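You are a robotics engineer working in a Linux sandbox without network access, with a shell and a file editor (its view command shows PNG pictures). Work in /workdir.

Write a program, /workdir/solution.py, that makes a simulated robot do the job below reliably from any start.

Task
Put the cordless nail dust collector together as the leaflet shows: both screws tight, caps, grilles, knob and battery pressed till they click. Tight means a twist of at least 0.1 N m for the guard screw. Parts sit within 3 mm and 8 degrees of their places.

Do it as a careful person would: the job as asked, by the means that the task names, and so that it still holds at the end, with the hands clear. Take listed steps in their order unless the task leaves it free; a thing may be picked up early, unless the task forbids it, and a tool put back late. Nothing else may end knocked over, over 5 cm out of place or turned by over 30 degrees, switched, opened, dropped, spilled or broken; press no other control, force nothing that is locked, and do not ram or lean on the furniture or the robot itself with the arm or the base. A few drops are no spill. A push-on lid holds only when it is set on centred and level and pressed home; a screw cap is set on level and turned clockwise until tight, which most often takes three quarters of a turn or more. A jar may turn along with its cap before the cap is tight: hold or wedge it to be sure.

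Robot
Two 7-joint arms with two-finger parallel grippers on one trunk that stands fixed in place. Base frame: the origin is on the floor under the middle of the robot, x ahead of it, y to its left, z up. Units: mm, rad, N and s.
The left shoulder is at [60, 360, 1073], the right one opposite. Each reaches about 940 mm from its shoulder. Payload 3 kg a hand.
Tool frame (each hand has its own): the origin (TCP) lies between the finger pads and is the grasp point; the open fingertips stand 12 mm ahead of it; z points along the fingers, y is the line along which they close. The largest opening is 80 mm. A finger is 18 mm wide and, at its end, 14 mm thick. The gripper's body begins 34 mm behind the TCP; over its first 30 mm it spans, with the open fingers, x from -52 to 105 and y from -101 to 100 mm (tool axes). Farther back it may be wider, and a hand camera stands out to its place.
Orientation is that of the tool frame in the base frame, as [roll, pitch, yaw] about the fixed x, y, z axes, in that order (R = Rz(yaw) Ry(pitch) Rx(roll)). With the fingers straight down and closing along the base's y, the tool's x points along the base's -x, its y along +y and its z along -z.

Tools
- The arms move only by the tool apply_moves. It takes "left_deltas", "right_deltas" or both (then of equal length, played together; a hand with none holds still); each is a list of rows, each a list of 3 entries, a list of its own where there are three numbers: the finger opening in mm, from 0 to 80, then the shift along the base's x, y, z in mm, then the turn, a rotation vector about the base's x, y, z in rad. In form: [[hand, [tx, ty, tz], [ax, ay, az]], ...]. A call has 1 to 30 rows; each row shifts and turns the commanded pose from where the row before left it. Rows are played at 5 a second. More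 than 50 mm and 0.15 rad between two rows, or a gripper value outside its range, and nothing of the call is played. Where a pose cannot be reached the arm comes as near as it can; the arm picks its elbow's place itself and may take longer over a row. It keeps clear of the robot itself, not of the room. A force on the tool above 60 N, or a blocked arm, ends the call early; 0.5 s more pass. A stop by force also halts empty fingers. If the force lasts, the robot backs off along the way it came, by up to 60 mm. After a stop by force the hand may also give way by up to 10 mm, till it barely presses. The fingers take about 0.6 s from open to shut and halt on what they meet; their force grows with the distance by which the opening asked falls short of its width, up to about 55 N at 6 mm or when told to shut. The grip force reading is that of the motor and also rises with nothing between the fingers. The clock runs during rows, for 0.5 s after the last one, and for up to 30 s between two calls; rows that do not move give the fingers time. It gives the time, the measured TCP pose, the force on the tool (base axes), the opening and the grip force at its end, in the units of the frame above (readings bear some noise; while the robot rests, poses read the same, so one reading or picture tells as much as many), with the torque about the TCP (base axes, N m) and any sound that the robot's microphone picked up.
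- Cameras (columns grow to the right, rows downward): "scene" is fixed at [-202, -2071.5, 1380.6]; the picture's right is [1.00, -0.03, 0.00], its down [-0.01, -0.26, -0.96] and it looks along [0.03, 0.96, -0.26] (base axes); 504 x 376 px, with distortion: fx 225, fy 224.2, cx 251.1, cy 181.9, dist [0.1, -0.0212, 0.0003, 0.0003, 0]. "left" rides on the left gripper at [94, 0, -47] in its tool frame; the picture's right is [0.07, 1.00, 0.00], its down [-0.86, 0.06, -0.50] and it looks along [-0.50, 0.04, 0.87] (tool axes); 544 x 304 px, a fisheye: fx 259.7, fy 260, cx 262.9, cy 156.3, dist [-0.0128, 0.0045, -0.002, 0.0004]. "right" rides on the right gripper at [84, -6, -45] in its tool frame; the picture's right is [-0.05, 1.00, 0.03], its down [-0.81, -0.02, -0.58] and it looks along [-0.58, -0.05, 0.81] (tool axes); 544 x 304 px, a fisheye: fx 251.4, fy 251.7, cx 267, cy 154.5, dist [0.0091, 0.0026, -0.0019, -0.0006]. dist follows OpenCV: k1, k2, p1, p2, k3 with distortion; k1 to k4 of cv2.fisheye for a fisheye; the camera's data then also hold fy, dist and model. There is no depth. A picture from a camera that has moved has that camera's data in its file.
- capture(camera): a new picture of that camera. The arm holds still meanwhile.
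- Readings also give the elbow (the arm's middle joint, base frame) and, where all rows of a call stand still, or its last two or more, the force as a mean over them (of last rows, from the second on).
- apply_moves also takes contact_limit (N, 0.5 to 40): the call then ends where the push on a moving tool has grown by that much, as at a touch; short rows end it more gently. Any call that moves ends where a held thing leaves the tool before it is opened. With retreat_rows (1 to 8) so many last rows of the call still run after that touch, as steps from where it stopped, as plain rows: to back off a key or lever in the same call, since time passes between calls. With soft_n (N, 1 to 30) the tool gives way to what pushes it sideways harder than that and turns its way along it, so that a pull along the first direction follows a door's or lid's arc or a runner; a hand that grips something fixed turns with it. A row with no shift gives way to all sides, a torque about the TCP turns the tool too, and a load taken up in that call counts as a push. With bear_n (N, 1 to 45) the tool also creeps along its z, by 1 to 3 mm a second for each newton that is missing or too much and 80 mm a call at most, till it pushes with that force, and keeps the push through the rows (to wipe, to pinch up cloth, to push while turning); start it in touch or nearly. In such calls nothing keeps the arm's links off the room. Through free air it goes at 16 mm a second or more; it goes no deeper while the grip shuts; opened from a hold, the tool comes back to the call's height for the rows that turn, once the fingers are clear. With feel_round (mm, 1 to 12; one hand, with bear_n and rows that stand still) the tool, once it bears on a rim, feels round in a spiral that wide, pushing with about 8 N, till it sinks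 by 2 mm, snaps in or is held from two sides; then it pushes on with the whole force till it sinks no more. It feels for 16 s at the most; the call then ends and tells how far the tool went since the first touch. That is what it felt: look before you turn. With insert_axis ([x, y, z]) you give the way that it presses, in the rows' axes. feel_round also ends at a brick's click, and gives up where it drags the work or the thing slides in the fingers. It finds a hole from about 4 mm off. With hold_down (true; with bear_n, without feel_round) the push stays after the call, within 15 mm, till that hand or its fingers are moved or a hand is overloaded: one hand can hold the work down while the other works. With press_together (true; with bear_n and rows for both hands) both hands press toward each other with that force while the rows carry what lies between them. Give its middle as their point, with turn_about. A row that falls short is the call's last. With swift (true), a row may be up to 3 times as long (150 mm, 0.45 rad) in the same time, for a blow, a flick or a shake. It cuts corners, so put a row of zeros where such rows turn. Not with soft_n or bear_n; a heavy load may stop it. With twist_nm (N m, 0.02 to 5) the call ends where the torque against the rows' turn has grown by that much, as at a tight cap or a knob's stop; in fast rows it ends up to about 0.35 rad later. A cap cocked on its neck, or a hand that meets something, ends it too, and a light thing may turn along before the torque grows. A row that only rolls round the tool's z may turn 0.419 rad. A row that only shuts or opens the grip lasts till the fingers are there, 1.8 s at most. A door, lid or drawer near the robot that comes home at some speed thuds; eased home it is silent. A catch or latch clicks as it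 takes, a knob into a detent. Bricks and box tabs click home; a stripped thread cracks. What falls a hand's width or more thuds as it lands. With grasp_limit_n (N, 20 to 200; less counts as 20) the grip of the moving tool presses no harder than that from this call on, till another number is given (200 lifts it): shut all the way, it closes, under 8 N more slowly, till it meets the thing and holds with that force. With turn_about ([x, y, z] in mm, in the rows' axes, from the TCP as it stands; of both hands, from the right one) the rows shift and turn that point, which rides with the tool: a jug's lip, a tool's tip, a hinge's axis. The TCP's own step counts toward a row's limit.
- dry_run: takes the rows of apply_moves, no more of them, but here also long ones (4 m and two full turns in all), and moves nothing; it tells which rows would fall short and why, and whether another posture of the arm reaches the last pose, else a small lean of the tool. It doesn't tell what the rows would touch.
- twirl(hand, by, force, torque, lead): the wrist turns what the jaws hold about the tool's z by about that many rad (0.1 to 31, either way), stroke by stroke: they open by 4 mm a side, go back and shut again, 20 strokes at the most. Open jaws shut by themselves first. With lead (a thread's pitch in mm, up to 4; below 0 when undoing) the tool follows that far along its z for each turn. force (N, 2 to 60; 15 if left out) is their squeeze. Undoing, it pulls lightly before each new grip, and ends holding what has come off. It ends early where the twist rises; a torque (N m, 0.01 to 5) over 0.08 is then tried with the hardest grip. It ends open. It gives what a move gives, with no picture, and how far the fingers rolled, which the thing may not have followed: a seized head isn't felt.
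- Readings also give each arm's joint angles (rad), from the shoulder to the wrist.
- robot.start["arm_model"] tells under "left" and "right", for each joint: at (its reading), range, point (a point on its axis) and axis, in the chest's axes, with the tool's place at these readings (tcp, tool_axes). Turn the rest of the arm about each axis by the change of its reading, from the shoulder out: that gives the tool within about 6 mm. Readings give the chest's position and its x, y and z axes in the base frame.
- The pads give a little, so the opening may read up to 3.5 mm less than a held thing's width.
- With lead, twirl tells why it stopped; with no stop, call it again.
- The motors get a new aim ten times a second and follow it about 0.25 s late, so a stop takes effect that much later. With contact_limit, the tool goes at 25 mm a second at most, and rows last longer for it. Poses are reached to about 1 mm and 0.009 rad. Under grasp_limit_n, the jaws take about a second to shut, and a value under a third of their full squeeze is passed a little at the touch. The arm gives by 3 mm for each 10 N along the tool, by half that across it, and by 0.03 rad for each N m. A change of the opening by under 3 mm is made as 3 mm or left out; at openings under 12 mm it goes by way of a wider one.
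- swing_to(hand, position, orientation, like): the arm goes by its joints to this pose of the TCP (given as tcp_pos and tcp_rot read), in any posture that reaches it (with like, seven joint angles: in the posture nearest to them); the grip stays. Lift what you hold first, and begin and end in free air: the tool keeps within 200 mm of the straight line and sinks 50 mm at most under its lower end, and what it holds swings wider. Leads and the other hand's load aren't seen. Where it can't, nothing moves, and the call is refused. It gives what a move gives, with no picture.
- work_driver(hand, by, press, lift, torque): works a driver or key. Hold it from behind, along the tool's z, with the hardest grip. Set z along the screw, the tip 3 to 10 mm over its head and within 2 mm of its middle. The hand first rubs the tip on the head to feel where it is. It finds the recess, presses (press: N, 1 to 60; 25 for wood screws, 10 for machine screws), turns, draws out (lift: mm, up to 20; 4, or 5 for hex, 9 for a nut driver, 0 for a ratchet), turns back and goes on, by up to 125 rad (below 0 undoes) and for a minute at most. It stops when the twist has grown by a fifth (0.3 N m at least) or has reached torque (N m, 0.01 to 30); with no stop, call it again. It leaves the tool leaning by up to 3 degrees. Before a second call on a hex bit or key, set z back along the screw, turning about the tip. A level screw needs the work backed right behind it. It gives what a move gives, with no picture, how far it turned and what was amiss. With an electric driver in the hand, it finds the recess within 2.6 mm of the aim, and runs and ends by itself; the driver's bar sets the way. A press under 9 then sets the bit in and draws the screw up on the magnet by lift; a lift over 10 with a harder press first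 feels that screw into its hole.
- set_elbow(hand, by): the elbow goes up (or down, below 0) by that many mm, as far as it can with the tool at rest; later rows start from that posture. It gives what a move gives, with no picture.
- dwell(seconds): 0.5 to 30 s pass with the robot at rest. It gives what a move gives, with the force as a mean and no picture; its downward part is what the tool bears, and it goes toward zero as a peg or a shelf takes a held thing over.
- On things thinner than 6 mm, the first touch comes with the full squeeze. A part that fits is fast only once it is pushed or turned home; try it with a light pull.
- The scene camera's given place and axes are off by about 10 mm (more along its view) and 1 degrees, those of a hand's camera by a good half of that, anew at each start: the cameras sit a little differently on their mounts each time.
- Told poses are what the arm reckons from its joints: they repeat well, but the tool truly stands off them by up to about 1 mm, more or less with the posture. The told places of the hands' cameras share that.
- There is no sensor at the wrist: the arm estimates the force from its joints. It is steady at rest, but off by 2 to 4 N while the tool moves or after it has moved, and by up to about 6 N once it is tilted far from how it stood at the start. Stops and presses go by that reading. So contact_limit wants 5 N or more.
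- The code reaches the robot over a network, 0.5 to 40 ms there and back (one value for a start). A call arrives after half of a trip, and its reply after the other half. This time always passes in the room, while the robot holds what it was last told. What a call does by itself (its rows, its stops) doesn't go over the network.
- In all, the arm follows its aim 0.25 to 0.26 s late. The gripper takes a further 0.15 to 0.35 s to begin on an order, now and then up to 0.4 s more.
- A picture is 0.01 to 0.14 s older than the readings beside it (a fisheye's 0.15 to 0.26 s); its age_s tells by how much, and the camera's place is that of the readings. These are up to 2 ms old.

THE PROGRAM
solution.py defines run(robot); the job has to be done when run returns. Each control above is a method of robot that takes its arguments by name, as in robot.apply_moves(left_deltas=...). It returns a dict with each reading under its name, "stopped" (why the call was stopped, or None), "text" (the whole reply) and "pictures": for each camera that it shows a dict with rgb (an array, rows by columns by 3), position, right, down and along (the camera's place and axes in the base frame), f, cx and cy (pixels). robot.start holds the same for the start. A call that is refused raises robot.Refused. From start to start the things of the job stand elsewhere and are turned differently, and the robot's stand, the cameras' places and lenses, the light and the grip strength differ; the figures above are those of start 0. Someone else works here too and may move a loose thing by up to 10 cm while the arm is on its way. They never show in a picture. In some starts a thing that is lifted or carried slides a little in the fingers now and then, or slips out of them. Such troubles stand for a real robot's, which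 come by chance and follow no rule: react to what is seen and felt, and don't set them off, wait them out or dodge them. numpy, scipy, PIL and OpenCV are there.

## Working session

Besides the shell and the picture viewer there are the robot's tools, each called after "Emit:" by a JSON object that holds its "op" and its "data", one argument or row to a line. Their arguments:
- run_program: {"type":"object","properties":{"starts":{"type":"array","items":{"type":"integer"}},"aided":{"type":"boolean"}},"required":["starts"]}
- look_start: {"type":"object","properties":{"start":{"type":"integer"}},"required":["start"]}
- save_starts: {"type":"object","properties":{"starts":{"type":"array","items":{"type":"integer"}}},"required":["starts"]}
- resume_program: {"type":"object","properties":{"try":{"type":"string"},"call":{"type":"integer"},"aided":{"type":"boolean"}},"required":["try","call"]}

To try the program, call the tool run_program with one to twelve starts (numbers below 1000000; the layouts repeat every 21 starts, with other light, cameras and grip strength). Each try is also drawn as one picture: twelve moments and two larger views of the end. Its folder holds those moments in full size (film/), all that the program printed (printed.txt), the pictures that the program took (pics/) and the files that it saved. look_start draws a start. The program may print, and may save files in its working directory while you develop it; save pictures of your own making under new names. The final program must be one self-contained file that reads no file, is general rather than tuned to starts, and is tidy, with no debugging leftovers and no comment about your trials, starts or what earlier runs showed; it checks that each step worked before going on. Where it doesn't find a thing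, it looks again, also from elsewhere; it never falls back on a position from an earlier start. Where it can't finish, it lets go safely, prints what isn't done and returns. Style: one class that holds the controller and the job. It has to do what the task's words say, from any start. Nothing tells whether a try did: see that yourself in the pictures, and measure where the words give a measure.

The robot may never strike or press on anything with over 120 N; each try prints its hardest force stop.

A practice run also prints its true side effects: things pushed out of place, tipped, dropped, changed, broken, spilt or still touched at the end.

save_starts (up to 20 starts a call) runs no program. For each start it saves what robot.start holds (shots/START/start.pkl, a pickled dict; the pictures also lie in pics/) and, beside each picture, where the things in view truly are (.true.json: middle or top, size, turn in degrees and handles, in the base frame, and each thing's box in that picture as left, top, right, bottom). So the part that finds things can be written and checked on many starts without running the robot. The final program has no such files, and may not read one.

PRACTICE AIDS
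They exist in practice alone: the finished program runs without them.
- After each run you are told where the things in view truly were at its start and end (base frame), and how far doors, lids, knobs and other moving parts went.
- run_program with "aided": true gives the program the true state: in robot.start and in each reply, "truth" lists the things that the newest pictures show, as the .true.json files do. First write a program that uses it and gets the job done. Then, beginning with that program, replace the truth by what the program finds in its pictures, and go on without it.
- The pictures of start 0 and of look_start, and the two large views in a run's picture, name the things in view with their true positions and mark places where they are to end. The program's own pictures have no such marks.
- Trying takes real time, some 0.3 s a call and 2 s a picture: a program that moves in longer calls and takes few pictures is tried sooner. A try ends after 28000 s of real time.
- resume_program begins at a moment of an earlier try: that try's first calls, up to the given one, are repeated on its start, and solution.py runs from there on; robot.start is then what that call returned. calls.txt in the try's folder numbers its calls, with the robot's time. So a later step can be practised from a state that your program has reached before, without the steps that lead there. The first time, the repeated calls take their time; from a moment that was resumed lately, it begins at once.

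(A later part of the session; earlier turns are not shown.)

Emit:
{"op": "run_program", "data": {
  "starts": [76,77,78,79,80,81,82,83]
}}

```text
start 76: the program ran to its end; ended at 1489 s after 847 calls; force stops 0; side effects: none; picture: runs/058_start76/film.png
truly, at the start (base frame, mm): fan guard middle [837.0, 154.0, 747.0], turned 84.0 degrees; fan wheel middle [738.0, 253.0, 744.0], turned -129.0 degrees; filter cartridge middle [749.0, -376.0, 745.0], turned -72.0 degrees; fan wheel middle [721.0, 66.0, 744.0], turned 98.0 degrees; filter cartridge middle [857.0, -438.0, 745.0], turned 30.0 degrees; wrist rest middle [649.0, 179.0, 753.0], turned -25.0 degrees; hub cap middle [610.0, 155.0, 740.0], turned -151.0 degrees; guard screw middle [818.0, -478.0, 739.0], turned 67.0 degrees; filter grille middle [799.0, -550.0, 740.0], turned 109.0 degrees; hub cap middle [635.0, 1.0, 740.0], turned 153.0 degrees; guard screw middle [870.0, -544.0, 739.0], turned -40.0 degrees; filter grille middle [694.0, -523.0, 740.0], turned -109.0 degrees; speed knob middle [587.0, -148.0, 743.0], turned -9.0 degrees; battery pack middle [872.0, -108.0, 745.0], turned 101.0 degrees; dust collector housing middle [740.0, -129.0, 761.0], turned -93.0 degrees; cross screwdriver middle [604.0, -412.0, 750.0], turned -93.0 degrees
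truly, at the end (base frame, mm): fan guard middle [747.0, -130.0, 789.0], turned 86.0 degrees; filter cartridge middle [749.0, -90.0, 791.0], turned -93.0 degrees; filter cartridge middle [744.0, -172.0, 791.0], turned 86.0 degrees; wrist rest middle [675.0, -126.0, 784.0], turned -94.0 degrees; guard screw middle [753.0, -36.0, 777.0], turned 47.0 degrees; filter grille middle [744.0, -172.0, 799.0], turned 86.0 degrees; guard screw middle [740.0, -224.0, 777.0], turned -147.0 degrees; filter grille middle [749.0, -90.0, 799.0], turned -93.0 degrees; speed knob middle [815.0, -65.0, 786.0], turned 26.0 degrees; battery pack middle [808.0, -174.0, 776.0], turned -94.0 degrees; cross screwdriver middle [606.0, -413.0, 750.0], turned -94.0 degrees

start 77: the program ran to its end; ended at 2051 s after 1094 calls; force stops 0; side effects: none; picture: runs/058_start77/film.png
truly, at the start (base frame, mm): fan guard middle [856.0, 222.0, 745.0], turned 94.0 degrees; fan wheel middle [713.0, 308.0, 742.0], turned 117.0 degrees; filter cartridge middle [863.0, -275.0, 742.0], turned -179.0 degrees; fan wheel middle [724.0, 213.0, 742.0], turned 133.0 degrees; filter cartridge middle [901.0, -369.0, 742.0], turned -69.0 degrees; wrist rest middle [637.0, 229.0, 751.0], turned 94.0 degrees; hub cap middle [762.0, 368.0, 738.0], turned -87.0 degrees; guard screw middle [664.0, -228.0, 737.0], turned -170.0 degrees; filter grille middle [881.0, -464.0, 738.0], turned -152.0 degrees; hub cap middle [598.0, 121.0, 738.0], turned 67.0 degrees; guard screw middle [630.0, -183.0, 737.0], turned -41.0 degrees; filter grille middle [785.0, -251.0, 738.0], turned -174.0 degrees; speed knob middle [727.0, -338.0, 741.0], turned -173.0 degrees; battery pack middle [612.0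, -65.0, 743.0], turned 63.0 degrees; dust collector housing middle [771.0, -71.0, 759.0], turned -86.0 degrees; dust collector board middle [766.0, -72.0, 735.0], turned -86.0 degrees
truly, at the end (base frame, mm): fan guard middle [773.0, -73.0, 787.0], turned 94.0 degrees; filter cartridge middle [770.0, -32.0, 788.0], turned -86.0 degrees; filter cartridge middle [776.0, -114.0, 788.0], turned -86.0 degrees; wrist rest middle [702.0, -77.0, 782.0], turned 94.0 degrees; filter grille middle [770.0, -32.0, 797.0], turned 95.0 degrees; guard screw middle [766.0, 21.0, 775.0], turned 9.0 degrees; filter grille middle [776.0, -114.0, 797.0], turned 95.0 degrees; speed knob middle [832.0, 2.0, 784.0], turned -37.0 degrees; battery pack middle [840.0, -108.0, 774.0], turned -86.0 degrees; cross screwdriver middle [673.0, -372.0, 748.0], turned -86.0 degrees

start 78: the program ran to its end; ended at 1499 s after 809 calls; force stops 0; side effects: none; picture: runs/058_start78/film.png
truly, at the start (base frame, mm): fan guard middle [825.0, 268.0, 734.0], turned -79.0 degrees; fan wheel middle [663.0, 389.0, 731.0], turned 34.0 degrees; filter cartridge middle [795.0, -214.0, 732.0], turned 26.0 degrees; fan wheel middle [702.0, 248.0, 731.0], turned -161.0 degrees; filter cartridge middle [915.0, -323.0, 732.0], turned 177.0 degrees; wrist rest middle [593.0, 45.0, 739.0], turned 97.0 degrees; hub cap middle [661.0, 127.0, 727.0], turned 137.0 degrees; guard screw middle [713.0, -252.0, 727.0], turned -120.0 degrees; filter grille middle [928.0, -434.0, 728.0], turned -60.0 degrees; hub cap middle [880.0, 124.0, 727.0], turned -89.0 degrees; guard screw middle [732.0, -364.0, 727.0], turned -84.0 degrees; filter grille middle [805.0, -474.0, 726.0],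 turned 155.0 degrees; speed knob middle [744.0, -327.0, 730.0], turned 144.0 degrees; battery pack middle [817.0, -297.0, 745.0], turned 104.0 degrees; cross screwdriver middle [678.0, -328.0, 738.0], turned -85.0 degrees; dust collector housing middle [770.0, -28.0, 749.0], turned -85.0 degrees
truly, at the end (base frame, mm): fan guard middle [774.0, -28.0, 776.0], turned -84.0 degrees; filter cartridge middle [778.0, -69.0, 778.0], turned -84.0 degrees; filter cartridge middle [770.0, 13.0, 778.0], turned -84.0 degrees; wrist rest middle [703.0, -36.0, 772.0], turned 96.0 degrees; guard screw middle [764.0, 66.0, 765.0], turned 110.0 degrees; filter grille middle [770.0, 13.0, 787.0], turned -84.0 degrees; guard screw middle [784.0, -121.0, 765.0], turned -143.0 degrees; filter grille middle [778.0, -69.0, 787.0], turned 96.0 degrees; speed knob middle [830.0, 49.0, 773.0], turned 113.0 degrees; battery pack middle [842.0, -61.0, 764.0], turned 96.0 degrees; cross screwdriver middle [681.0, -330.0, 738.0], turned -86.0 degrees

start 79: the program ran to its end; ended at 1838 s after 926 calls; force stops 0; side effects: none; picture: runs/058_start79/film.png
truly, at the start (base frame, mm): fan guard middle [855.0, 283.0, 748.0], turned 97.0 degrees; fan wheel middle [731.0, 404.0, 745.0], turned -52.0 degrees; filter cartridge middle [843.0, -203.0, 746.0], turned -68.0 degrees; fan wheel middle [736.0, 267.0, 745.0], turned -62.0 degrees; filter cartridge middle [604.0, -126.0, 746.0], turned 20.0 degrees; wrist rest middle [624.0, 377.0, 751.0], turned -90.0 degrees; hub cap middle [543.0, 148.0, 729.0], turned 154.0 degrees; filter grille middle [888.0, -436.0, 739.0], turned 150.0 degrees; hub cap middle [610.0, 126.0, 741.0], turned -157.0 degrees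; filter grille middle [855.0, -322.0, 742.0], turned -160.0 degrees; speed knob middle [674.0, -327.0, 744.0], turned -32.0 degrees; battery pack middle [791.0, -390.0, 746.0], turned -80.0 degrees; cross screwdriver middle [611.0, -305.0, 752.0], turned -92.0 degrees; dust collector housing middle [743.0, -20.0, 763.0], turned -92.0 degrees; dust collector board middle [738.0, -20.0, 738.0], turned -92.0 degrees
truly, at the end (base frame, mm): fan guard middle [747.0, -21.0, 790.0], turned 88.0 degrees; filter cartridge middle [746.0, -63.0, 792.0], turned -93.0 degrees; filter cartridge middle [749.0, 19.0, 792.0], turned 88.0 degrees; wrist rest middle [675.0, -18.0, 786.0], turned -92.0 degrees; guard screw middle [743.0, -116.0, 779.0], turned -132.0 degrees; filter grille middle [746.0, -63.0, 801.0], turned 88.0 degrees; guard screw middle [751.0, 72.0, 779.0], turned 3.0 degrees; filter grille middle [749.0, 19.0, 801.0], turned 88.0 degrees; speed knob middle [814.0, 46.0, 787.0], turned -13.0 degrees; battery pack middle [809.0, -64.0, 777.0], turned -93.0 degrees; cross screwdriver middle [612.0, -306.0, 752.0], turned -94.0 degrees

start 80: the program ran to its end; ended at 1761 s after 1035 calls; force stops 1, the hardest at 60 N; side effects: none; picture: runs/058_start80/film.png
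truly, at the start (base frame, mm): fan guard middle [867.0, 241.0, 742.0], turned 106.0 degrees; fan wheel middle [754.0, 279.0, 739.0], turned 116.0 degrees; filter cartridge middle [784.0, -362.0, 740.0], turned 165.0 degrees; fan wheel middle [826.0, 51.0, 739.0], turned -95.0 degrees; filter cartridge middle [780.0, -482.0, 740.0], turned -135.0 degrees; wrist rest middle [689.0, 117.0, 748.0], turned -145.0 degrees; hub cap middle [595.0, -55.0, 735.0], turned -76.0 degrees; guard screw middle [583.0, -253.0, 734.0], turned 133.0 degrees; filter grille middle [755.0, -581.0, 735.0], turned -62.0 degrees; hub cap middle [592.0, -146.0, 735.0], turned -131.0 degrees; guard screw middle [701.0, -496.0, 734.0], turned 130.0 degrees; filter grille middle [656.0, -562.0, 735.0], turned -111.0 degrees; speed knob middle [641.0, -391.0, 738.0], turned 117.0 degrees; battery pack middle [700.0, -436.0, 740.0], turned 53.0 degrees; cross screwdriver middle [590.0, -423.0, 745.0], turned -96.0 degrees; dust collector housing middle [740.0, -147.0, 756.0], turned -96.0 degrees
truly, at the end (base frame, mm): fan guard middle [747.0, -149.0, 784.0], turned 84.0 degrees; filter cartridge middle [751.0, -108.0, 786.0], turned -96.0 degrees; filter cartridge middle [742.0, -190.0, 786.0], turned -96.0 degrees; wrist rest middle [675.0, -142.0, 779.0], turned -96.0 degrees; guard screw middle [736.0, -242.0, 772.0], turned -103.0 degrees; filter grille middle [742.0, -190.0, 794.0], turned -96.0 degrees; guard screw middle [756.0, -55.0, 772.0], turned 88.0 degrees; filter grille middle [751.0, -108.0, 794.0], turned -96.0 degrees; speed knob middle [817.0, -86.0, 781.0], turned 148.0 degrees; battery pack middle [806.0, -195.0, 771.0], turned 84.0 degrees; cross screwdriver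 middle [592.0, -424.0, 745.0], turned -97.0 degrees

start 81: the program ran to its end; ended at 1596 s after 828 calls; force stops 0; side effects: none; picture: runs/058_start81/film.png
truly, at the start (base frame, mm): fan guard middle [839.0, 240.0, 739.0], turned 74.0 degrees; fan wheel middle [715.0, 333.0, 736.0], turned 141.0 degrees; filter cartridge middle [792.0, -238.0, 737.0], turned 113.0 degrees; fan wheel middle [564.0, 14.0, 736.0], turned 104.0 degrees; filter cartridge middle [787.0, -325.0, 737.0], turned 88.0 degrees; wrist rest middle [632.0, 262.0, 746.0], turned 86.0 degrees; hub cap middle [593.0, -107.0, 732.0], turned 128.0 degrees; filter grille middle [810.0, -431.0, 733.0], turned -13.0 degrees; hub cap middle [584.0, 313.0, 732.0], turned 154.0 degrees; filter grille middle [647.0, -455.0, 733.0], turned 10.0 degrees; speed knob middle [650.0, -343.0, 735.0], turned 99.0 degrees; battery pack middle [721.0, -377.0, 737.0], turned -76.0 degrees; cross screwdriver middle [579.0, -336.0, 743.0], turned -94.0 degrees; dust collector housing middle [720.0, -55.0, 754.0], turned -94.0 degrees; dust collector board middle [715.0, -55.0, 729.0], turned -94.0 degrees
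truly, at the end (base frame, mm): fan guard middle [726.0, -56.0, 781.0], turned 86.0 degrees; filter cartridge middle [728.0, -15.0, 783.0], turned 86.0 degrees; filter cartridge middle [723.0, -97.0, 783.0], turned 86.0 degrees; wrist rest middle [654.0, -50.0, 777.0], turned 86.0 degrees; guard screw middle [732.0, 38.0, 770.0], turned -20.0 degrees; filter grille middle [723.0, -97.0, 792.0], turned -94.0 degrees; guard screw middle [719.0, -149.0, 770.0], turned 47.0 degrees; filter grille middle [728.0, -15.0, 792.0], turned -94.0 degrees; speed knob middle [794.0, 10.0, 778.0], turned -72.0 degrees; battery pack middle [787.0, -100.0, 768.0], turned 87.0 degrees; cross screwdriver middle [581.0, -337.0, 743.0], turned -94.0 degrees

start 82: the program ran to its end; ended at 1636 s after 921 calls; force stops 0; side effects: none; picture: runs/058_start82/film.png
truly, at the start (base frame, mm): fan guard middle [901.0, 280.0, 740.0], turned -62.0 degrees; fan wheel middle [757.0, 328.0, 737.0], turned -139.0 degrees; filter cartridge middle [801.0, -279.0, 738.0], turned -87.0 degrees; fan wheel middle [568.0, 2.0, 737.0], turned 82.0 degrees; filter cartridge middle [831.0, -411.0, 738.0], turned -50.0 degrees; wrist rest middle [581.0, 151.0, 738.0], turned 102.0 degrees; hub cap middle [698.0, 219.0, 733.0], turned 21.0 degrees; filter grille middle [804.0, -515.0, 733.0], turned -60.0 degrees; hub cap middle [565.0, -91.0, 733.0], turned -5.0 degrees; filter grille middle [652.0, -460.0, 733.0], turned 117.0 degrees; speed knob middle [699.0, -309.0, 736.0], turned 151.0 degrees; battery pack middle [843.0, -193.0, 738.0], turned 78.0 degrees; cross screwdriver middle [578.0, -351.0, 743.0], turned -96.0 degrees; dust collector housing middle [725.0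, -74.0, 754.0], turned -96.0 degrees; dust collector board middle [720.0, -73.0, 730.0], turned -96.0 degrees
truly, at the end (base frame, mm): fan guard middle [708.0, -72.0, 782.0], turned -93.0 degrees; filter cartridge middle [711.0, -32.0, 784.0], turned -93.0 degrees; filter cartridge middle [705.0, -114.0, 784.0], turned -93.0 degrees; wrist rest middle [637.0, -68.0, 777.0], turned -93.0 degrees; guard screw middle [703.0, -167.0, 770.0], turned -172.0 degrees; filter grille middle [705.0, -114.0, 792.0], turned -93.0 degrees; guard screw middle [713.0, 21.0, 770.0], turned 28.0 degrees; filter grille middle [711.0, -32.0, 792.0], turned 87.0 degrees; speed knob middle [776.0, -6.0, 779.0], turned 62.0 degrees; battery pack middle [770.0, -116.0, 769.0], turned 87.0 degrees; cross screwdriver middle [579.0, -352.0, 743.0], turned -95.0 degrees

start 83: the program ran to its end; ended at 2052 s after 1077 calls; force stops 2, the hardest at 76 N; side effects: none; picture: runs/058_start83/film.png
truly, at the start (base frame, mm): fan guard middle [846.0, 268.0, 749.0], turned -95.0 degrees; fan wheel middle [721.0, 360.0, 746.0], turned 143.0 degrees; filter cartridge middle [861.0, -244.0, 747.0], turned -84.0 degrees; fan wheel middle [672.0, 190.0, 746.0], turned 52.0 degrees; filter cartridge middle [847.0, -346.0, 747.0], turned 42.0 degrees; wrist rest middle [609.0, 49.0, 754.0], turned 86.0 degrees; hub cap middle [560.0, 42.0, 730.0], turned -137.0 degrees; filter grille middle [832.0, -479.0, 743.0], turned 142.0 degrees; hub cap middle [531.0, 248.0, 730.0], turned 80.0 degrees; guard screw middle [551.0, -28.0, 729.0], turned -169.0 degrees; filter grille middle [728.0, -453.0, 743.0], turned 162.0 degrees; speed knob middle [876.0, -120.0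, 745.0], turned -24.0 degrees; battery pack middle [736.0, -344.0, 747.0], turned -78.0 degrees; dust collector housing middle [746.0, -53.0, 764.0], turned -87.0 degrees; dust collector board middle [741.0, -53.0, 739.0], turned -87.0 degrees; cross screwdriver middle [642.0, -349.0, 752.0], turned -87.0 degrees
truly, at the end (base frame, mm): fan guard middle [755.0, -53.0, 791.0], turned -87.0 degrees; filter cartridge middle [753.0, -12.0, 793.0], turned -87.0 degrees; filter cartridge middle [757.0, -94.0, 793.0], turned 93.0 degrees; wrist rest middle [683.0, -56.0, 787.0], turned 93.0 degrees; guard screw middle [759.0, -147.0, 780.0], turned -120.0 degrees; filter grille middle [757.0, -94.0, 801.0], turned 93.0 degrees; guard screw middle [749.0, 41.0, 780.0], turned 49.0 degrees; filter grille middle [753.0, -12.0, 801.0], turned 93.0 degrees; speed knob middle [815.0, 20.0, 788.0], turned -125.0 degrees; battery pack middle [820.0, -89.0, 778.0], turned 92.0 degrees; cross screwdriver middle [646.0, -350.0, 752.0], turned -87.0 degrees
```

```bash
cd /workdir; ls runs/058_start83 | head -20; for s in 76 77 78 79 80 81 82 83; do echo "$s printed: $(wc -c < runs/058_start$s/printed.txt)"; done; head -5 runs/058_start83/calls.txt; grep -n -i "stop" runs/058_start83/calls.txt | head; cat dev/t53.py dev/t54.py
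```

```text
calls.txt
film
film.png
pics
printed.txt
solution.py
76 printed: 0
77 printed: 0
78 printed: 0
79 printed: 0
80 printed: 0
81 printed: 0
82 printed: 0
83 printed: 0
1 2.7 s apply_moves
2 4.7 s apply_moves
3 4.7 s capture
4 12.4 s apply_moves
5 12.5 s capture
"""list the pictures of a final run: t53.py run from to"""
import sys,json,glob,numpy as np
d='/workdir/runs/'+sys.argv[1]; caps=[l.split() for l in open(d+'/calls.txt') if 'capture' in l]
fs=sorted(glob.glob(d+'/pics/*.json'),key=lambda f:int(f.split('/')[-1].split('_')[0]))[3:]
out=[]
for c,f in zip(caps,fs):
    j=json.load(open(f)); p=np.array(j['position']); a=np.array(j['along']); q=p+a*(745-p[2])/a[2]
    if int(sys.argv[2])<=int(c[0])<=int(sys.argv[3]): out.append('%s:%s(%.0f,%.0f;z%.0f)'%(c[0],f.split('/')[-1][:5],q[0],q[1],p[2]))
print(len(caps),len(fs),' '.join(out))
"""durations of calls: t54.py run from to [from to ..]"""
import sys
L=[l.split() for l in open('/workdir/runs/%s/calls.txt'%sys.argv[1])]; a=list(map(int,sys.argv[2:]))
for f,t in zip(a[::2],a[1::2]):
    print(' '.join('[%s]'%l[0] if l[3]=='capture' else '%.1f'%(float(l[1])-float(p[1])) for p,l in zip(L,L[1:]) if f<=int(l[0])<=t))
```

View /workdir/runs/058_start77/film.png

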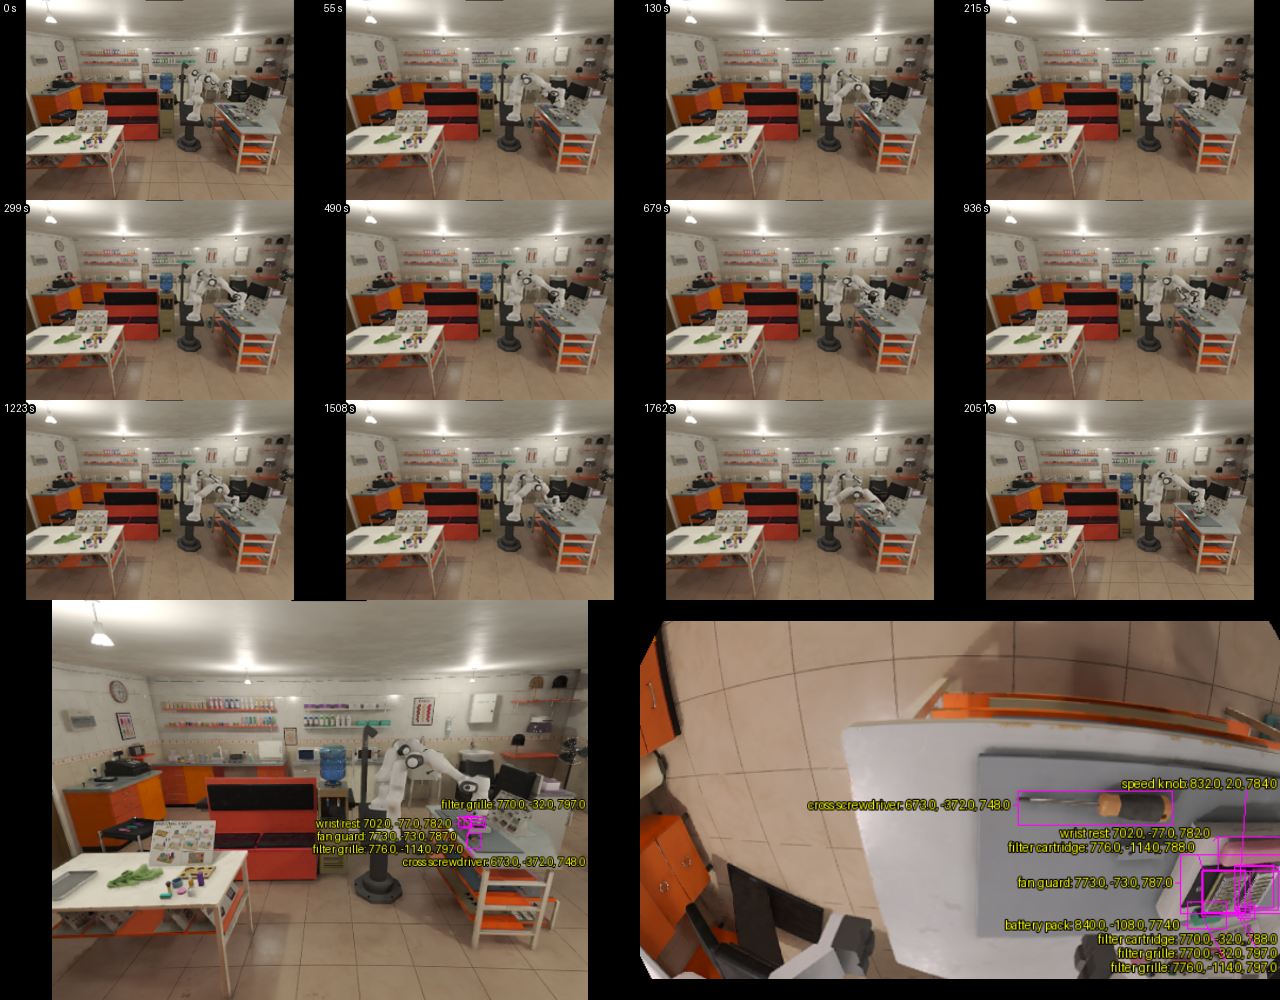

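View /workdir/runs/058_start83/film.png

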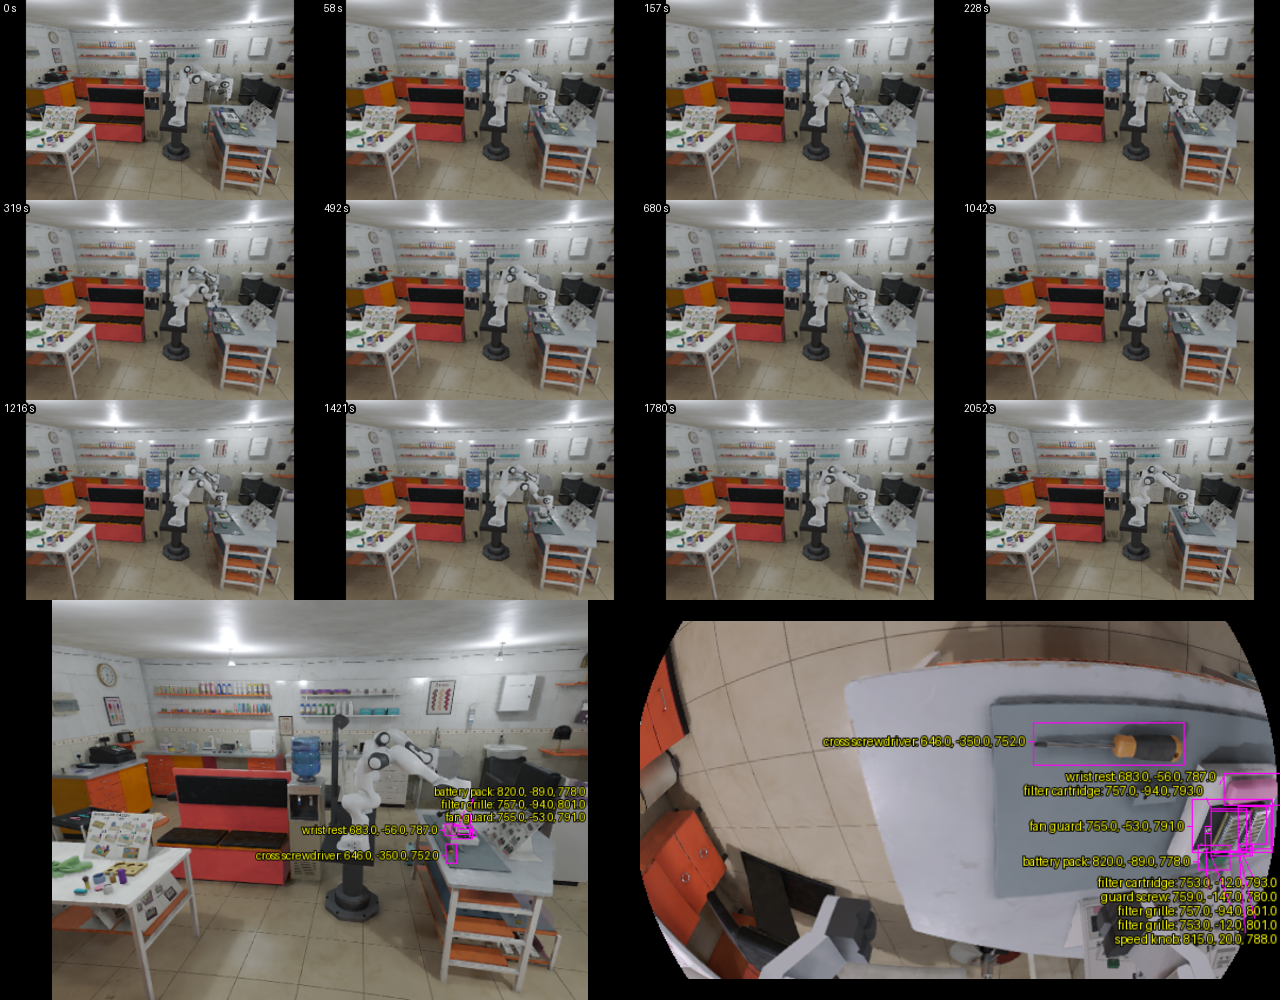

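```bash
cd /workdir && cat > dev/endcheck.py <<'E'
"""reads lines 'start H | end truth text' and tells each part's offset from its seat, in the guard's frame"""
import sys,re,numpy as np
SEAT={'filter cartridge':[(0,41,29.5),(0,-41,29.5)],'filter grille':[(0,41,37.7),(0,-41,37.7)],'guard screw':[(0,94,16),(0,-94,16)],
'wrist rest':[(-71,0,23)],'speed knob':[(64,70,24.4)],'battery pack':[(64,-40,14.6)],'fan guard':[(0,0,27.5)]}
for line in sys.stdin:
    if '|' not in line: continue
    head,text=line.split('|'); s,H=head.split(); H=float(H)
    T=[(n.strip(),np.array(eval(p)),float(a)) for n,p,a in re.findall(r'([a-z ]+) middle (\[.*?\]), turned (\S+)',text)]
    g=[t for t in T if t[0]=='fan guard'][0]; a=np.radians((g[2])%180-90); R=np.array([[np.cos(a),np.sin(a),0],[-np.sin(a),np.cos(a),0],[0,0,1]])
    out=[]
    for n,p,y in T:
        if n in SEAT:
            q=R@(p-[g[1][0],g[1][1],H]); d=min(np.linalg.norm(q-k) for k in SEAT[n])
            out.append((d,abs((y-g[2]+90)%180-90) if n not in('guard screw','speed knob') else 0))
    print(s,'parts',len(out),'worst mm %.1f deg %.0f'%tuple(np.max(out,0)))
E
python3 dev/endcheck.py <<'E'
76 761 | fan guard middle [747.0, -130.0, 789.0], turned 86.0 degrees; filter cartridge middle [749.0, -90.0, 791.0], turned -93.0 degrees; filter cartridge middle [744.0, -172.0, 791.0], turned 86.0 degrees; wrist rest middle [675.0, -126.0, 784.0], turned -94.0 degrees; guard screw middle [753.0, -36.0, 777.0], turned 47.0 degrees; filter grille middle [744.0, -172.0, 799.0], turned 86.0 degrees; guard screw middle [740.0, -224.0, 777.0], turned -147.0 degrees; filter grille middle [749.0, -90.0, 799.0], turned -93.0 degrees; speed knob middle [815.0, -65.0, 786.0], turned 26.0 degrees; battery pack middle [808.0, -174.0, 776.0], turned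 -94.0 degrees
77 759 | fan guard middle [773.0, -73.0, 787.0], turned 94.0 degrees; filter cartridge middle [770.0, -32.0, 788.0], turned -86.0 degrees; filter cartridge middle [776.0, -114.0, 788.0], turned -86.0 degrees; wrist rest middle [702.0, -77.0, 782.0], turned 94.0 degrees; filter grille middle [770.0, -32.0, 797.0], turned 95.0 degrees; guard screw middle [766.0, 21.0, 775.0], turned 9.0 degrees; filter grille middle [776.0, -114.0, 797.0], turned 95.0 degrees; speed knob middle [832.0, 2.0, 784.0], turned -37.0 degrees; battery pack middle [840.0, -108.0, 774.0], turned -86.0 degrees
78 749 | fan guard middle [774.0, -28.0, 776.0], turned -84.0 degrees; filter cartridge middle [778.0, -69.0, 778.0], turned -84.0 degrees; filter cartridge middle [770.0, 13.0, 778.0], turned -84.0 degrees; wrist rest middle [703.0, -36.0, 772.0], turned 96.0 degrees; guard screw middle [764.0, 66.0, 765.0], turned 110.0 degrees; filter grille middle [770.0, 13.0, 787.0], turned -84.0 degrees; guard screw middle [784.0, -121.0, 765.0], turned -143.0 degrees; filter grille middle [778.0, -69.0, 787.0], turned 96.0 degrees; speed knob middle [830.0, 49.0, 773.0], turned 113.0 degrees; battery pack middle [842.0, -61.0, 764.0], turned 96.0 degrees
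79 763 | fan guard middle [747.0, -21.0, 790.0], turned 88.0 degrees; filter cartridge middle [746.0, -63.0, 792.0], turned -93.0 degrees; filter cartridge middle [749.0, 19.0, 792.0], turned 88.0 degrees; wrist rest middle [675.0, -18.0, 786.0], turned -92.0 degrees; guard screw middle [743.0, -116.0, 779.0], turned -132.0 degrees; filter grille middle [746.0, -63.0, 801.0], turned 88.0 degrees; guard screw middle [751.0, 72.0, 779.0], turned 3.0 degrees; filter grille middle [749.0, 19.0, 801.0], turned 88.0 degrees; speed knob middle [814.0, 46.0, 787.0], turned -13.0 degrees; battery pack middle [809.0, -64.0, 777.0], turned -93.0 degrees
80 756 | fan guard middle [747.0, -149.0, 784.0], turned 84.0 degrees; filter cartridge middle [751.0, -108.0, 786.0], turned -96.0 degrees; filter cartridge middle [742.0, -190.0, 786.0], turned -96.0 degrees; wrist rest middle [675.0, -142.0, 779.0], turned -96.0 degrees; guard screw middle [736.0, -242.0, 772.0], turned -103.0 degrees; filter grille middle [742.0, -190.0, 794.0], turned -96.0 degrees; guard screw middle [756.0, -55.0, 772.0], turned 88.0 degrees; filter grille middle [751.0, -108.0, 794.0], turned -96.0 degrees; speed knob middle [817.0, -86.0, 781.0], turned 148.0 degrees; battery pack middle [806.0, -195.0, 771.0], turned 84.0 degrees
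81 754 | fan guard middle [726.0, -56.0, 781.0], turned 86.0 degrees; filter cartridge middle [728.0, -15.0, 783.0], turned 86.0 degrees; filter cartridge middle [723.0, -97.0, 783.0], turned 86.0 degrees; wrist rest middle [654.0, -50.0, 777.0], turned 86.0 degrees; guard screw middle [732.0, 38.0, 770.0], turned -20.0 degrees; filter grille middle [723.0, -97.0, 792.0], turned -94.0 degrees; guard screw middle [719.0, -149.0, 770.0], turned 47.0 degrees; filter grille middle [728.0, -15.0, 792.0], turned -94.0 degrees; speed knob middle [794.0, 10.0, 778.0], turned -72.0 degrees; battery pack middle [787.0, -100.0, 768.0], turned 87.0 degrees
82 754 | fan guard middle [708.0, -72.0, 782.0], turned -93.0 degrees; filter cartridge middle [711.0, -32.0, 784.0], turned -93.0 degrees; filter cartridge middle [705.0, -114.0, 784.0], turned -93.0 degrees; wrist rest middle [637.0, -68.0, 777.0], turned -93.0 degrees; guard screw middle [703.0, -167.0, 770.0], turned -172.0 degrees; filter grille middle [705.0, -114.0, 792.0], turned -93.0 degrees; guard screw middle [713.0, 21.0, 770.0], turned 28.0 degrees; filter grille middle [711.0, -32.0, 792.0], turned 87.0 degrees; speed knob middle [776.0, -6.0, 779.0], turned 62.0 degrees; battery pack middle [770.0, -116.0, 769.0], turned 87.0 degrees
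83 764 | fan guard middle [755.0, -53.0, 791.0], turned -87.0 degrees; filter cartridge middle [753.0, -12.0, 793.0], turned -87.0 degrees; filter cartridge middle [757.0, -94.0, 793.0], turned 93.0 degrees; wrist rest middle [683.0, -56.0, 787.0], turned 93.0 degrees; guard screw middle [759.0, -147.0, 780.0], turned -120.0 degrees; filter grille middle [757.0, -94.0, 801.0], turned 93.0 degrees; guard screw middle [749.0, 41.0, 780.0], turned 49.0 degrees; filter grille middle [753.0, -12.0, 801.0], turned 93.0 degrees; speed knob middle [815.0, 20.0, 788.0], turned -125.0 degrees; battery pack middle [820.0, -89.0, 778.0], turned 92.0 degrees
E
cat > dev/lastpics.py <<'E'
import sys,glob,cv2,numpy as np
run=sys.argv[1]; ims=[]
for s in sys.argv[2:]:
    fs=sorted(glob.glob(f'/workdir/runs/{run}_start{s}/pics/*.png'),key=lambda f:int(f.split('/')[-1].split('_')[0]))
    im=cv2.resize(cv2.imread(fs[-2]),(544,304)); cv2.putText(im,s,(5,25),0,.9,(0,255,255),2); ims.append(im)
while len(ims)%3: ims.append(ims[0]*0)
cv2.imwrite('/workdir/v/a.png',np.vstack([np.hstack(ims[i:i+3]) for i in range(0,len(ims),3)]))
E
python3 dev/lastpics.py 058 76 77 78 79 80 81 82 83
```

```text
76 parts 10 worst mm 1.5 deg 1
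77 parts 9 worst mm 1.0 deg 1
78 parts 10 worst mm 0.9 deg 0
79 parts 10 worst mm 1.3 deg 1
80 parts 10 worst mm 1.5 deg 0
81 parts 10 worst mm 1.6 deg 1
82 parts 10 worst mm 1.4 deg 0
83 parts 10 worst mm 1.3 deg 1
```

View /workdir/v/a.png

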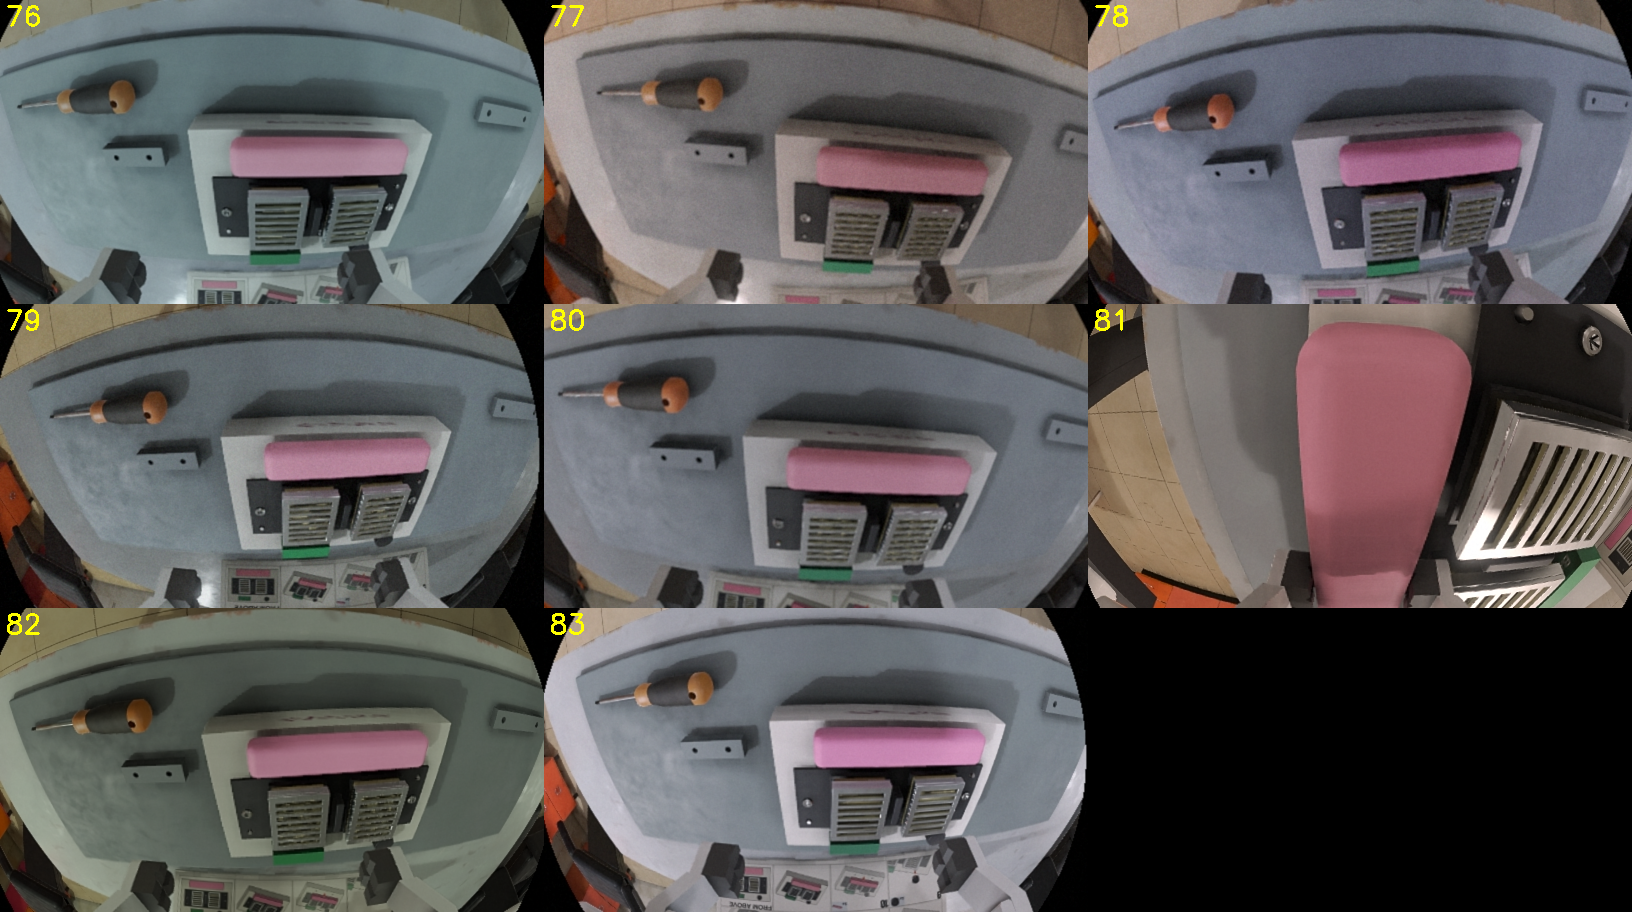

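Emit:
{"op": "run_program", "data": {
  "starts": [84,85,86,87,88,89,91,92]
}}

```text
start 84: the simulator could not run this start; take another

start 85: the simulator could not run this start; take another

start 86: the simulator could not run this start; take another

start 87: the simulator could not run this start; take another

start 88: the simulator could not run this start; take another

start 89: the simulator could not run this start; take another

start 91: the simulator could not run this start; take another

start 92: the simulator could not run this start; take another
```

```bash
cd /workdir; free -m; df -h /workdir /tmp | cat; ps -eo pid,rss,etime,cmd --sort=-rss | head -8 | cut -c1-160; ls runs | tail -10; cmp solution.py dev/final_058.py && echo same
```

```text
               total        used        free      shared  buff/cache   available
Mem:            3984         407        3471          13         390        3577
Swap:              0           0           0
Filesystem      Size  Used Avail Use% Mounted on
/dev/vda        252G   15G   67G  18% /
/dev/vda        252G   15G   67G  18% /
  PID   RSS     ELAPSED CMD
    1 14768  1-04:47:11 /process_api --firecracker-init --addr 0.0.0.0:2024 --max-ws-buffer-size 32768 --block-local-connections --log-vsock-port 5002 --control
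18149  3936       00:00 ps -eo pid,rss,etime,cmd --sort=-rss
  450  3872  1-04:47:07 bash /dev/fd/3
18142  3608       00:00 bash /dev/fd/3
18151  3448       00:00 cut -c1-160
18150  3184       00:00 head -8
058_start82
058_start83
059_start84
059_start85
059_start86
059_start87
059_start88
059_start89
059_start91
059_start92
same
```

```bash
cd /workdir && for s in 84 85 86 87 88 89 91 92; do echo "$s: $(ls runs/059_start$s | tr '\n' ' ') pics $(ls runs/059_start$s/pics 2>/dev/null | wc -l) calls $(tail -1 runs/059_start$s/calls.txt 2>/dev/null)"; done; ls -la --time-style=full-iso runs/059_start84 runs/059_start92 | cut -c1-120
```

```text
84: pics printed.txt solution.py  pics 174 calls 
85: pics printed.txt solution.py  pics 168 calls 
86: pics printed.txt solution.py  pics 140 calls 
87: pics printed.txt solution.py  pics 194 calls 
88: pics printed.txt solution.py  pics 154 calls 
89: pics printed.txt solution.py  pics 158 calls 
91: pics printed.txt solution.py  pics 144 calls 
92: pics printed.txt solution.py  pics 142 calls 
runs/059_start84:
total 152
drwxr-xr-x   4 agent agent   4096 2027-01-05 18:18:07.566388574 +0000 .
drwxr-xr-x 195 agent agent   4096 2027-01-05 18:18:09.150388632 +0000 ..
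drwxr-xr-x   2 agent agent  20480 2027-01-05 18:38:44.812511610 +0000 .link
drwxr-xr-x   2 agent agent  12288 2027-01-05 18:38:19.058900505 +0000 pics
-rw-r--r--   1 agent agent      0 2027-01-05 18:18:07.538388573 +0000 printed.txt
-rw-r--r--   1 agent agent 111416 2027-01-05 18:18:07.212399007 +0000 solution.py

runs/059_start92:
total 144
drwxr-xr-x   4 agent agent   4096 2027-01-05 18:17:28.758387156 +0000 .
drwxr-xr-x 195 agent agent   4096 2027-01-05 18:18:09.150388632 +0000 ..
drwxr-xr-x   2 agent agent  20480 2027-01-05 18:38:49.904277217 +0000 .link
drwxr-xr-x   2 agent agent   4096 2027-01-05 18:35:50.480259791 +0000 pics
-rw-r--r--   1 agent agent      0 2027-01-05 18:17:28.744756380 +0000 printed.txt
-rw-r--r--   1 agent agent 111416 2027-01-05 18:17:28.455026277 +0000 solution.py
```

```bash
cd /workdir && cat dev/wrap.py | head -80; cat dev/t24.py; ls runs/056_start72 | head -30 | tr '\n' ' '
```

```text
# ======================= DEV WRAPPER
import pickle, time, os, traceback
np.set_printoptions(precision=1, suppress=True, linewidth=200)
cv2.setNumThreads(1)
KINDS = {k.name: k for k in (FAN, CAP, GUARD, SCREW, FILTER, GRILLE, BATTERY, KNOB, REST, DRIVER)}
NAMES={'fan':'fan wheel','cap':'hub cap','guard':'fan guard','screw':'guard screw','filter':'filter cartridge','grille':'filter grille','battery':'battery pack','knob':'speed knob','rest':'wrist rest','driver':'cross screwdriver','housing':'dust collector housing','board':'dust collector board','leaflet':'dust collector leaflet'}
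STD=('time_s','left_tcp','right_tcp','left_ft','right_ft','left_mom','right_mom','left_wid','right_wid','left_grip','right_grip','left_joint','right_joint','left_elbow','right_elbow','chest','left joints allow','right joints allow','left_mean','right_mean')
DEV = Record(log=None, calls=0, truth=[], t0=time.time(), sim=0, pic=None)
class Pk(pickle.Pickler):
    def persistent_id(s, o):
        if isinstance(o, Record) and KINDS.get(getattr(o, 'name', None)) is o: return o.name
class Up(pickle.Unpickler):
    def persistent_load(s, n): return KINDS[n]
def dump(o, f):
    with open(f, 'wb') as h: Pk(h).dump(o)
def undump(f): return Up(open(f, 'rb')).load()
def fmt(a):
    if isinstance(a, (float, np.floating)): return '%.2f' % a
    if isinstance(a, np.ndarray) and a.shape == (4, 4): return '<%s %s %.0f>' % (a[:3, 3].round(), lean_and_yaw(a)[0][:2].round(), lean_and_yaw(a)[1])
    if isinstance(a, Record): return getattr(a, 'name', None) or (a.kind.name if hasattr(a, 'kind') else '.')
    return str(a)
def versus(name, pose, truth=None):
    c = carry(pose, SHAPES[name].middle); T = [t for t in (truth or DEV.truth) if t['name'] == NAMES[name]]
    if not T: return '%s@%s t%.0f' % (name, c, angle_between(pose[:3, 2], Z))
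    t = min(T, key=lambda t: length(c - t['centre']))
    return '%s@%s err%s t%.0f/%d' % (name, c.round(), c - t['centre'], angle_between(pose[:3, 2], Z), t['tilt'])
def note(*a, **k):
    if DEV.log: print('#%d' % DEV.calls, *map(fmt, a), *[versus(n, p) for n, p in k.items()], file=DEV.log, flush=True)
class Proxy:
    def __init__(s, robot): s.r = robot; s.start = robot.start; s.Refused = robot.Refused
    def __getattr__(s, name):
        def call(**k):
            t = time.time(); o = getattr(s.r, name)(**k); DEV.calls += 1
            if name == 'capture':
                DEV.truth = o.get('truth') or []; DEV.pic = dict(o['pictures'][k['camera']])
            elif name != 'dry_run':
                h = k.get('hand') or ('left' if 'left_deltas' in k else 'right'); DEV.sim = o['time_s']
                txt = '|'.join(l for l in o['text'].split('\n') if not l.startswith(STD))
                txt = re.sub(r'stopped in row (\d+).*?the force on the tool changed[^|]*', r'TOUCH\1', txt); txt = re.sub(r'stops so far[^|]*', '', txt)
                print('  %d %s%s n%d t%.0f/%.0f' % (DEV.calls, h[0], '' if name == 'apply_moves' else ' ' + name, len(k.get(h + '_deltas', ())), o['time_s'], time.time() - DEV.t0), np.array(o[h + '_tcp_pos']), 'F', np.array(o[h + '_ft_force']).round(), 'M%.2f' % o[h + '_moment'][2],
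                      'w%.1f/%.0f' % (o[h + '_width'], o[h + '_grip_force']), *['%s=%s' % (a[:5], b) for a, b in k.items() if np.isscalar(b) and a != 'hand'], txt[:260], file=DEV.log, flush=True)
            return o
        return call
def pack(v): return dict(vars(altered(v, image=v.image.astype(np.uint8), grain=None, glint=None, screens=None, colour=None)), opening=v.opening)
def unpack(d):
    v = Record(**{**d, **layers(d['image'].astype(np.float32)), 'screens': [(fingers(d['opening']), d['tool'])]}); del v.colour
    return v
_look = Assembler.look
def look(self, hand):
    v = _look(self, hand); v.opening = float(self.read(hand, 'width')); v.truth = DEV.truth; v.call = DEV.calls; v.hand = hand.name
    dump((pack(v), state(self)), 'v%04d.pk' % DEV.calls); return v
Assembler.look = look
def state(self): return {k: v for k, v in vars(self).items() if k not in ('robot', 'map', 'views')}
def checkpoint(self, tag):
    dump(state(self), 'ck%04d.pk' % DEV.calls); note('=====', tag)
def restore(f, robot=None):
    a = Assembler.__new__(Assembler); vars(a).update(undump(f) if isinstance(f, str) else f); a.robot = robot; a.map = Record(key=None); a.views = []
    vars(a).setdefault('places', {}); vars(a).setdefault('vanished', []); vars(a).setdefault('jammed', False); [vars(p).setdefault(k, False) for p in a.parts for k in ('tight','missed')]
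    return a
def run(robot):
    DEV.log = open('log.txt', 'w')
    if RESUME and robot.start.get('time_s', 9) > 1:
        C = [(restore('/workdir/runs/%s/ck%04d.pk' % r, Proxy(robot)), r) for r in RESUME]
        a, r = min(C, key=lambda c: sum(length(np.subtract(c[0].reading[k], robot.start[k])) for k in ('left_tcp_pos', 'right_tcp_pos') if k in robot.start)); DEV.calls = r[1]; note('resumed', r)
    else: a = Assembler(Proxy(robot))
    try: MAIN(a)
    except Exception: print(traceback.format_exc()[-600:]); note(traceback.format_exc())
    print('sim %.0f real %.0f cpu %.0f calls %d rss %d' % (DEV.sim, time.time() - DEV.t0, time.process_time(), DEV.calls, __import__('resource').getrusage(0).ru_maxrss // 1024))
RESUME = None
def MAIN(a): a.work()
"""dry planning of the whole job: t24.py layout.. | run:call"""
exec(open('/workdir/dev/off.py').read())
import io
class Dry(Assembler):
    def locate(s,p): pass
    def pick(s,part,hop):
        hand=s.hands[hop.arm]; hand.load=part; part.held=inverse(hop.grip.tool); l=[angle_between((p@hop.grip.tool)[:3,2],-Z) for p in (hop.start,hop.end)]
        if not hop.stop.seat or hop.cost>5.5: out.append('%s%s%.0f(%.0f,%.0f)%s'%(part.kind.name[:3],'LR'[hop.arm],hop.cost,*l,'' if hop.stop.seat else '>'))
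        return hand
    def insert(s,hand,seat): hand.load=None
    def check_seat(s,*a): pass
    def set_down(s,hand,landing,pose): hand.load.pose=pose; hand.load=None
    def press_home(s,p): pass
    def drag(s,part):
        plan=dragging(part.kind,s.terrain(part),s.shoulders,part.pose,s.board)
        if np.isfinite(plan.cost): part.pose=shift(*plan.choice*9)@part.pose; out.append('drag%s'%plan.choice[:2].round(1))
        return np.isfinite(plan.cost)
    def hand_over(s,giver):
        part,taker=giver.load,s.other(giver); across=part.held@shift(0,0,42)@turn(X,180)@inverse(part.held)
        m=meeting(s.terrain(),[giver.shoulder,taker.shoulder],giver.shoulder*X+(500,0,s.ceiling()+190),across); out.append('meet%.1f %s %s'%(m.cost,m.choice[0][:3].round(1).tolist(),m.choice[1][:3].round(1).tolist()))
        part.held=inverse(across)@part.held; taker.load=part; giver.load=None; return taker
    def run_down(s,p): p.seat=shift(*p.seat[:2,3],-THREAD)
    def look_again(s): pass
    def survey(s): pass
    def park(s,h): pass
    def read(s,h,n): return np.array(33.) if n=='width' else Assembler.read(s,h,n)
    def drive(s,h,stroke): return True
    def aim_driver(s,h,screw,b): out.append('d%.0f'%driver_stroke(s.terrain(),h.shoulder,s.head_of(screw),h.load.held,b).cost)
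    def persist(s,step,*a):
        try: step(*a)
        except Setback as e: out.append('FAIL:%s:%s'%(a[0].name if a else step.__name__,str(e)[:7])); dump(state(s),'dev/stock99.pk'); raise
    def slide_board(s,distance):
        for hand,block in zip(s.hands,SHAPES['blocks'].solids[::-1]): s.clear_for(lambda o:pushing(s.terrain(o),hand.shoulder,s.board,block,np.sign(distance)),[carry(s.board,block.hull.mean(0))])
        S=shift(*s.board[:3,0]*distance); s.housing=s.follow_board(S)@s.housing; out.append('[%d]'%distance)
checkpoint=inspect=lambda *a:0
for n in sys.argv[1:]:
    a=restore('runs/%s/ck%04d.pk'%(n.split(':')[0],int(n.split(':')[1])) if ':' in n else 'dev/stock%s.pk'%n); a.__class__=Dry; DEV.log=io.StringIO(); out=[]; t0=time.time(); exec(os.environ.get('PRE','')); a.work(); print(n,'%.0fs'%(time.time()-t0),*out,flush=True)
    if os.environ.get('V'): print(DEV.log.getvalue())
show(tile([],1))
calls.txt ck0000.pk ck0051.pk ck0103.pk ck0122.pk ck0155.pk ck0188.pk ck0243.pk ck0333.pk ck0419.pk ck0573.pk ck0577.pk ck0612.pk ck0646.pk ck0693.pk ck0770.pk ck0835.pk ck1037.pk ck1070.pk film film.png log.txt pics printed.txt solution.py v0003.pk v0005.pk v0007.pk v0009.pk v0011.pk 
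```

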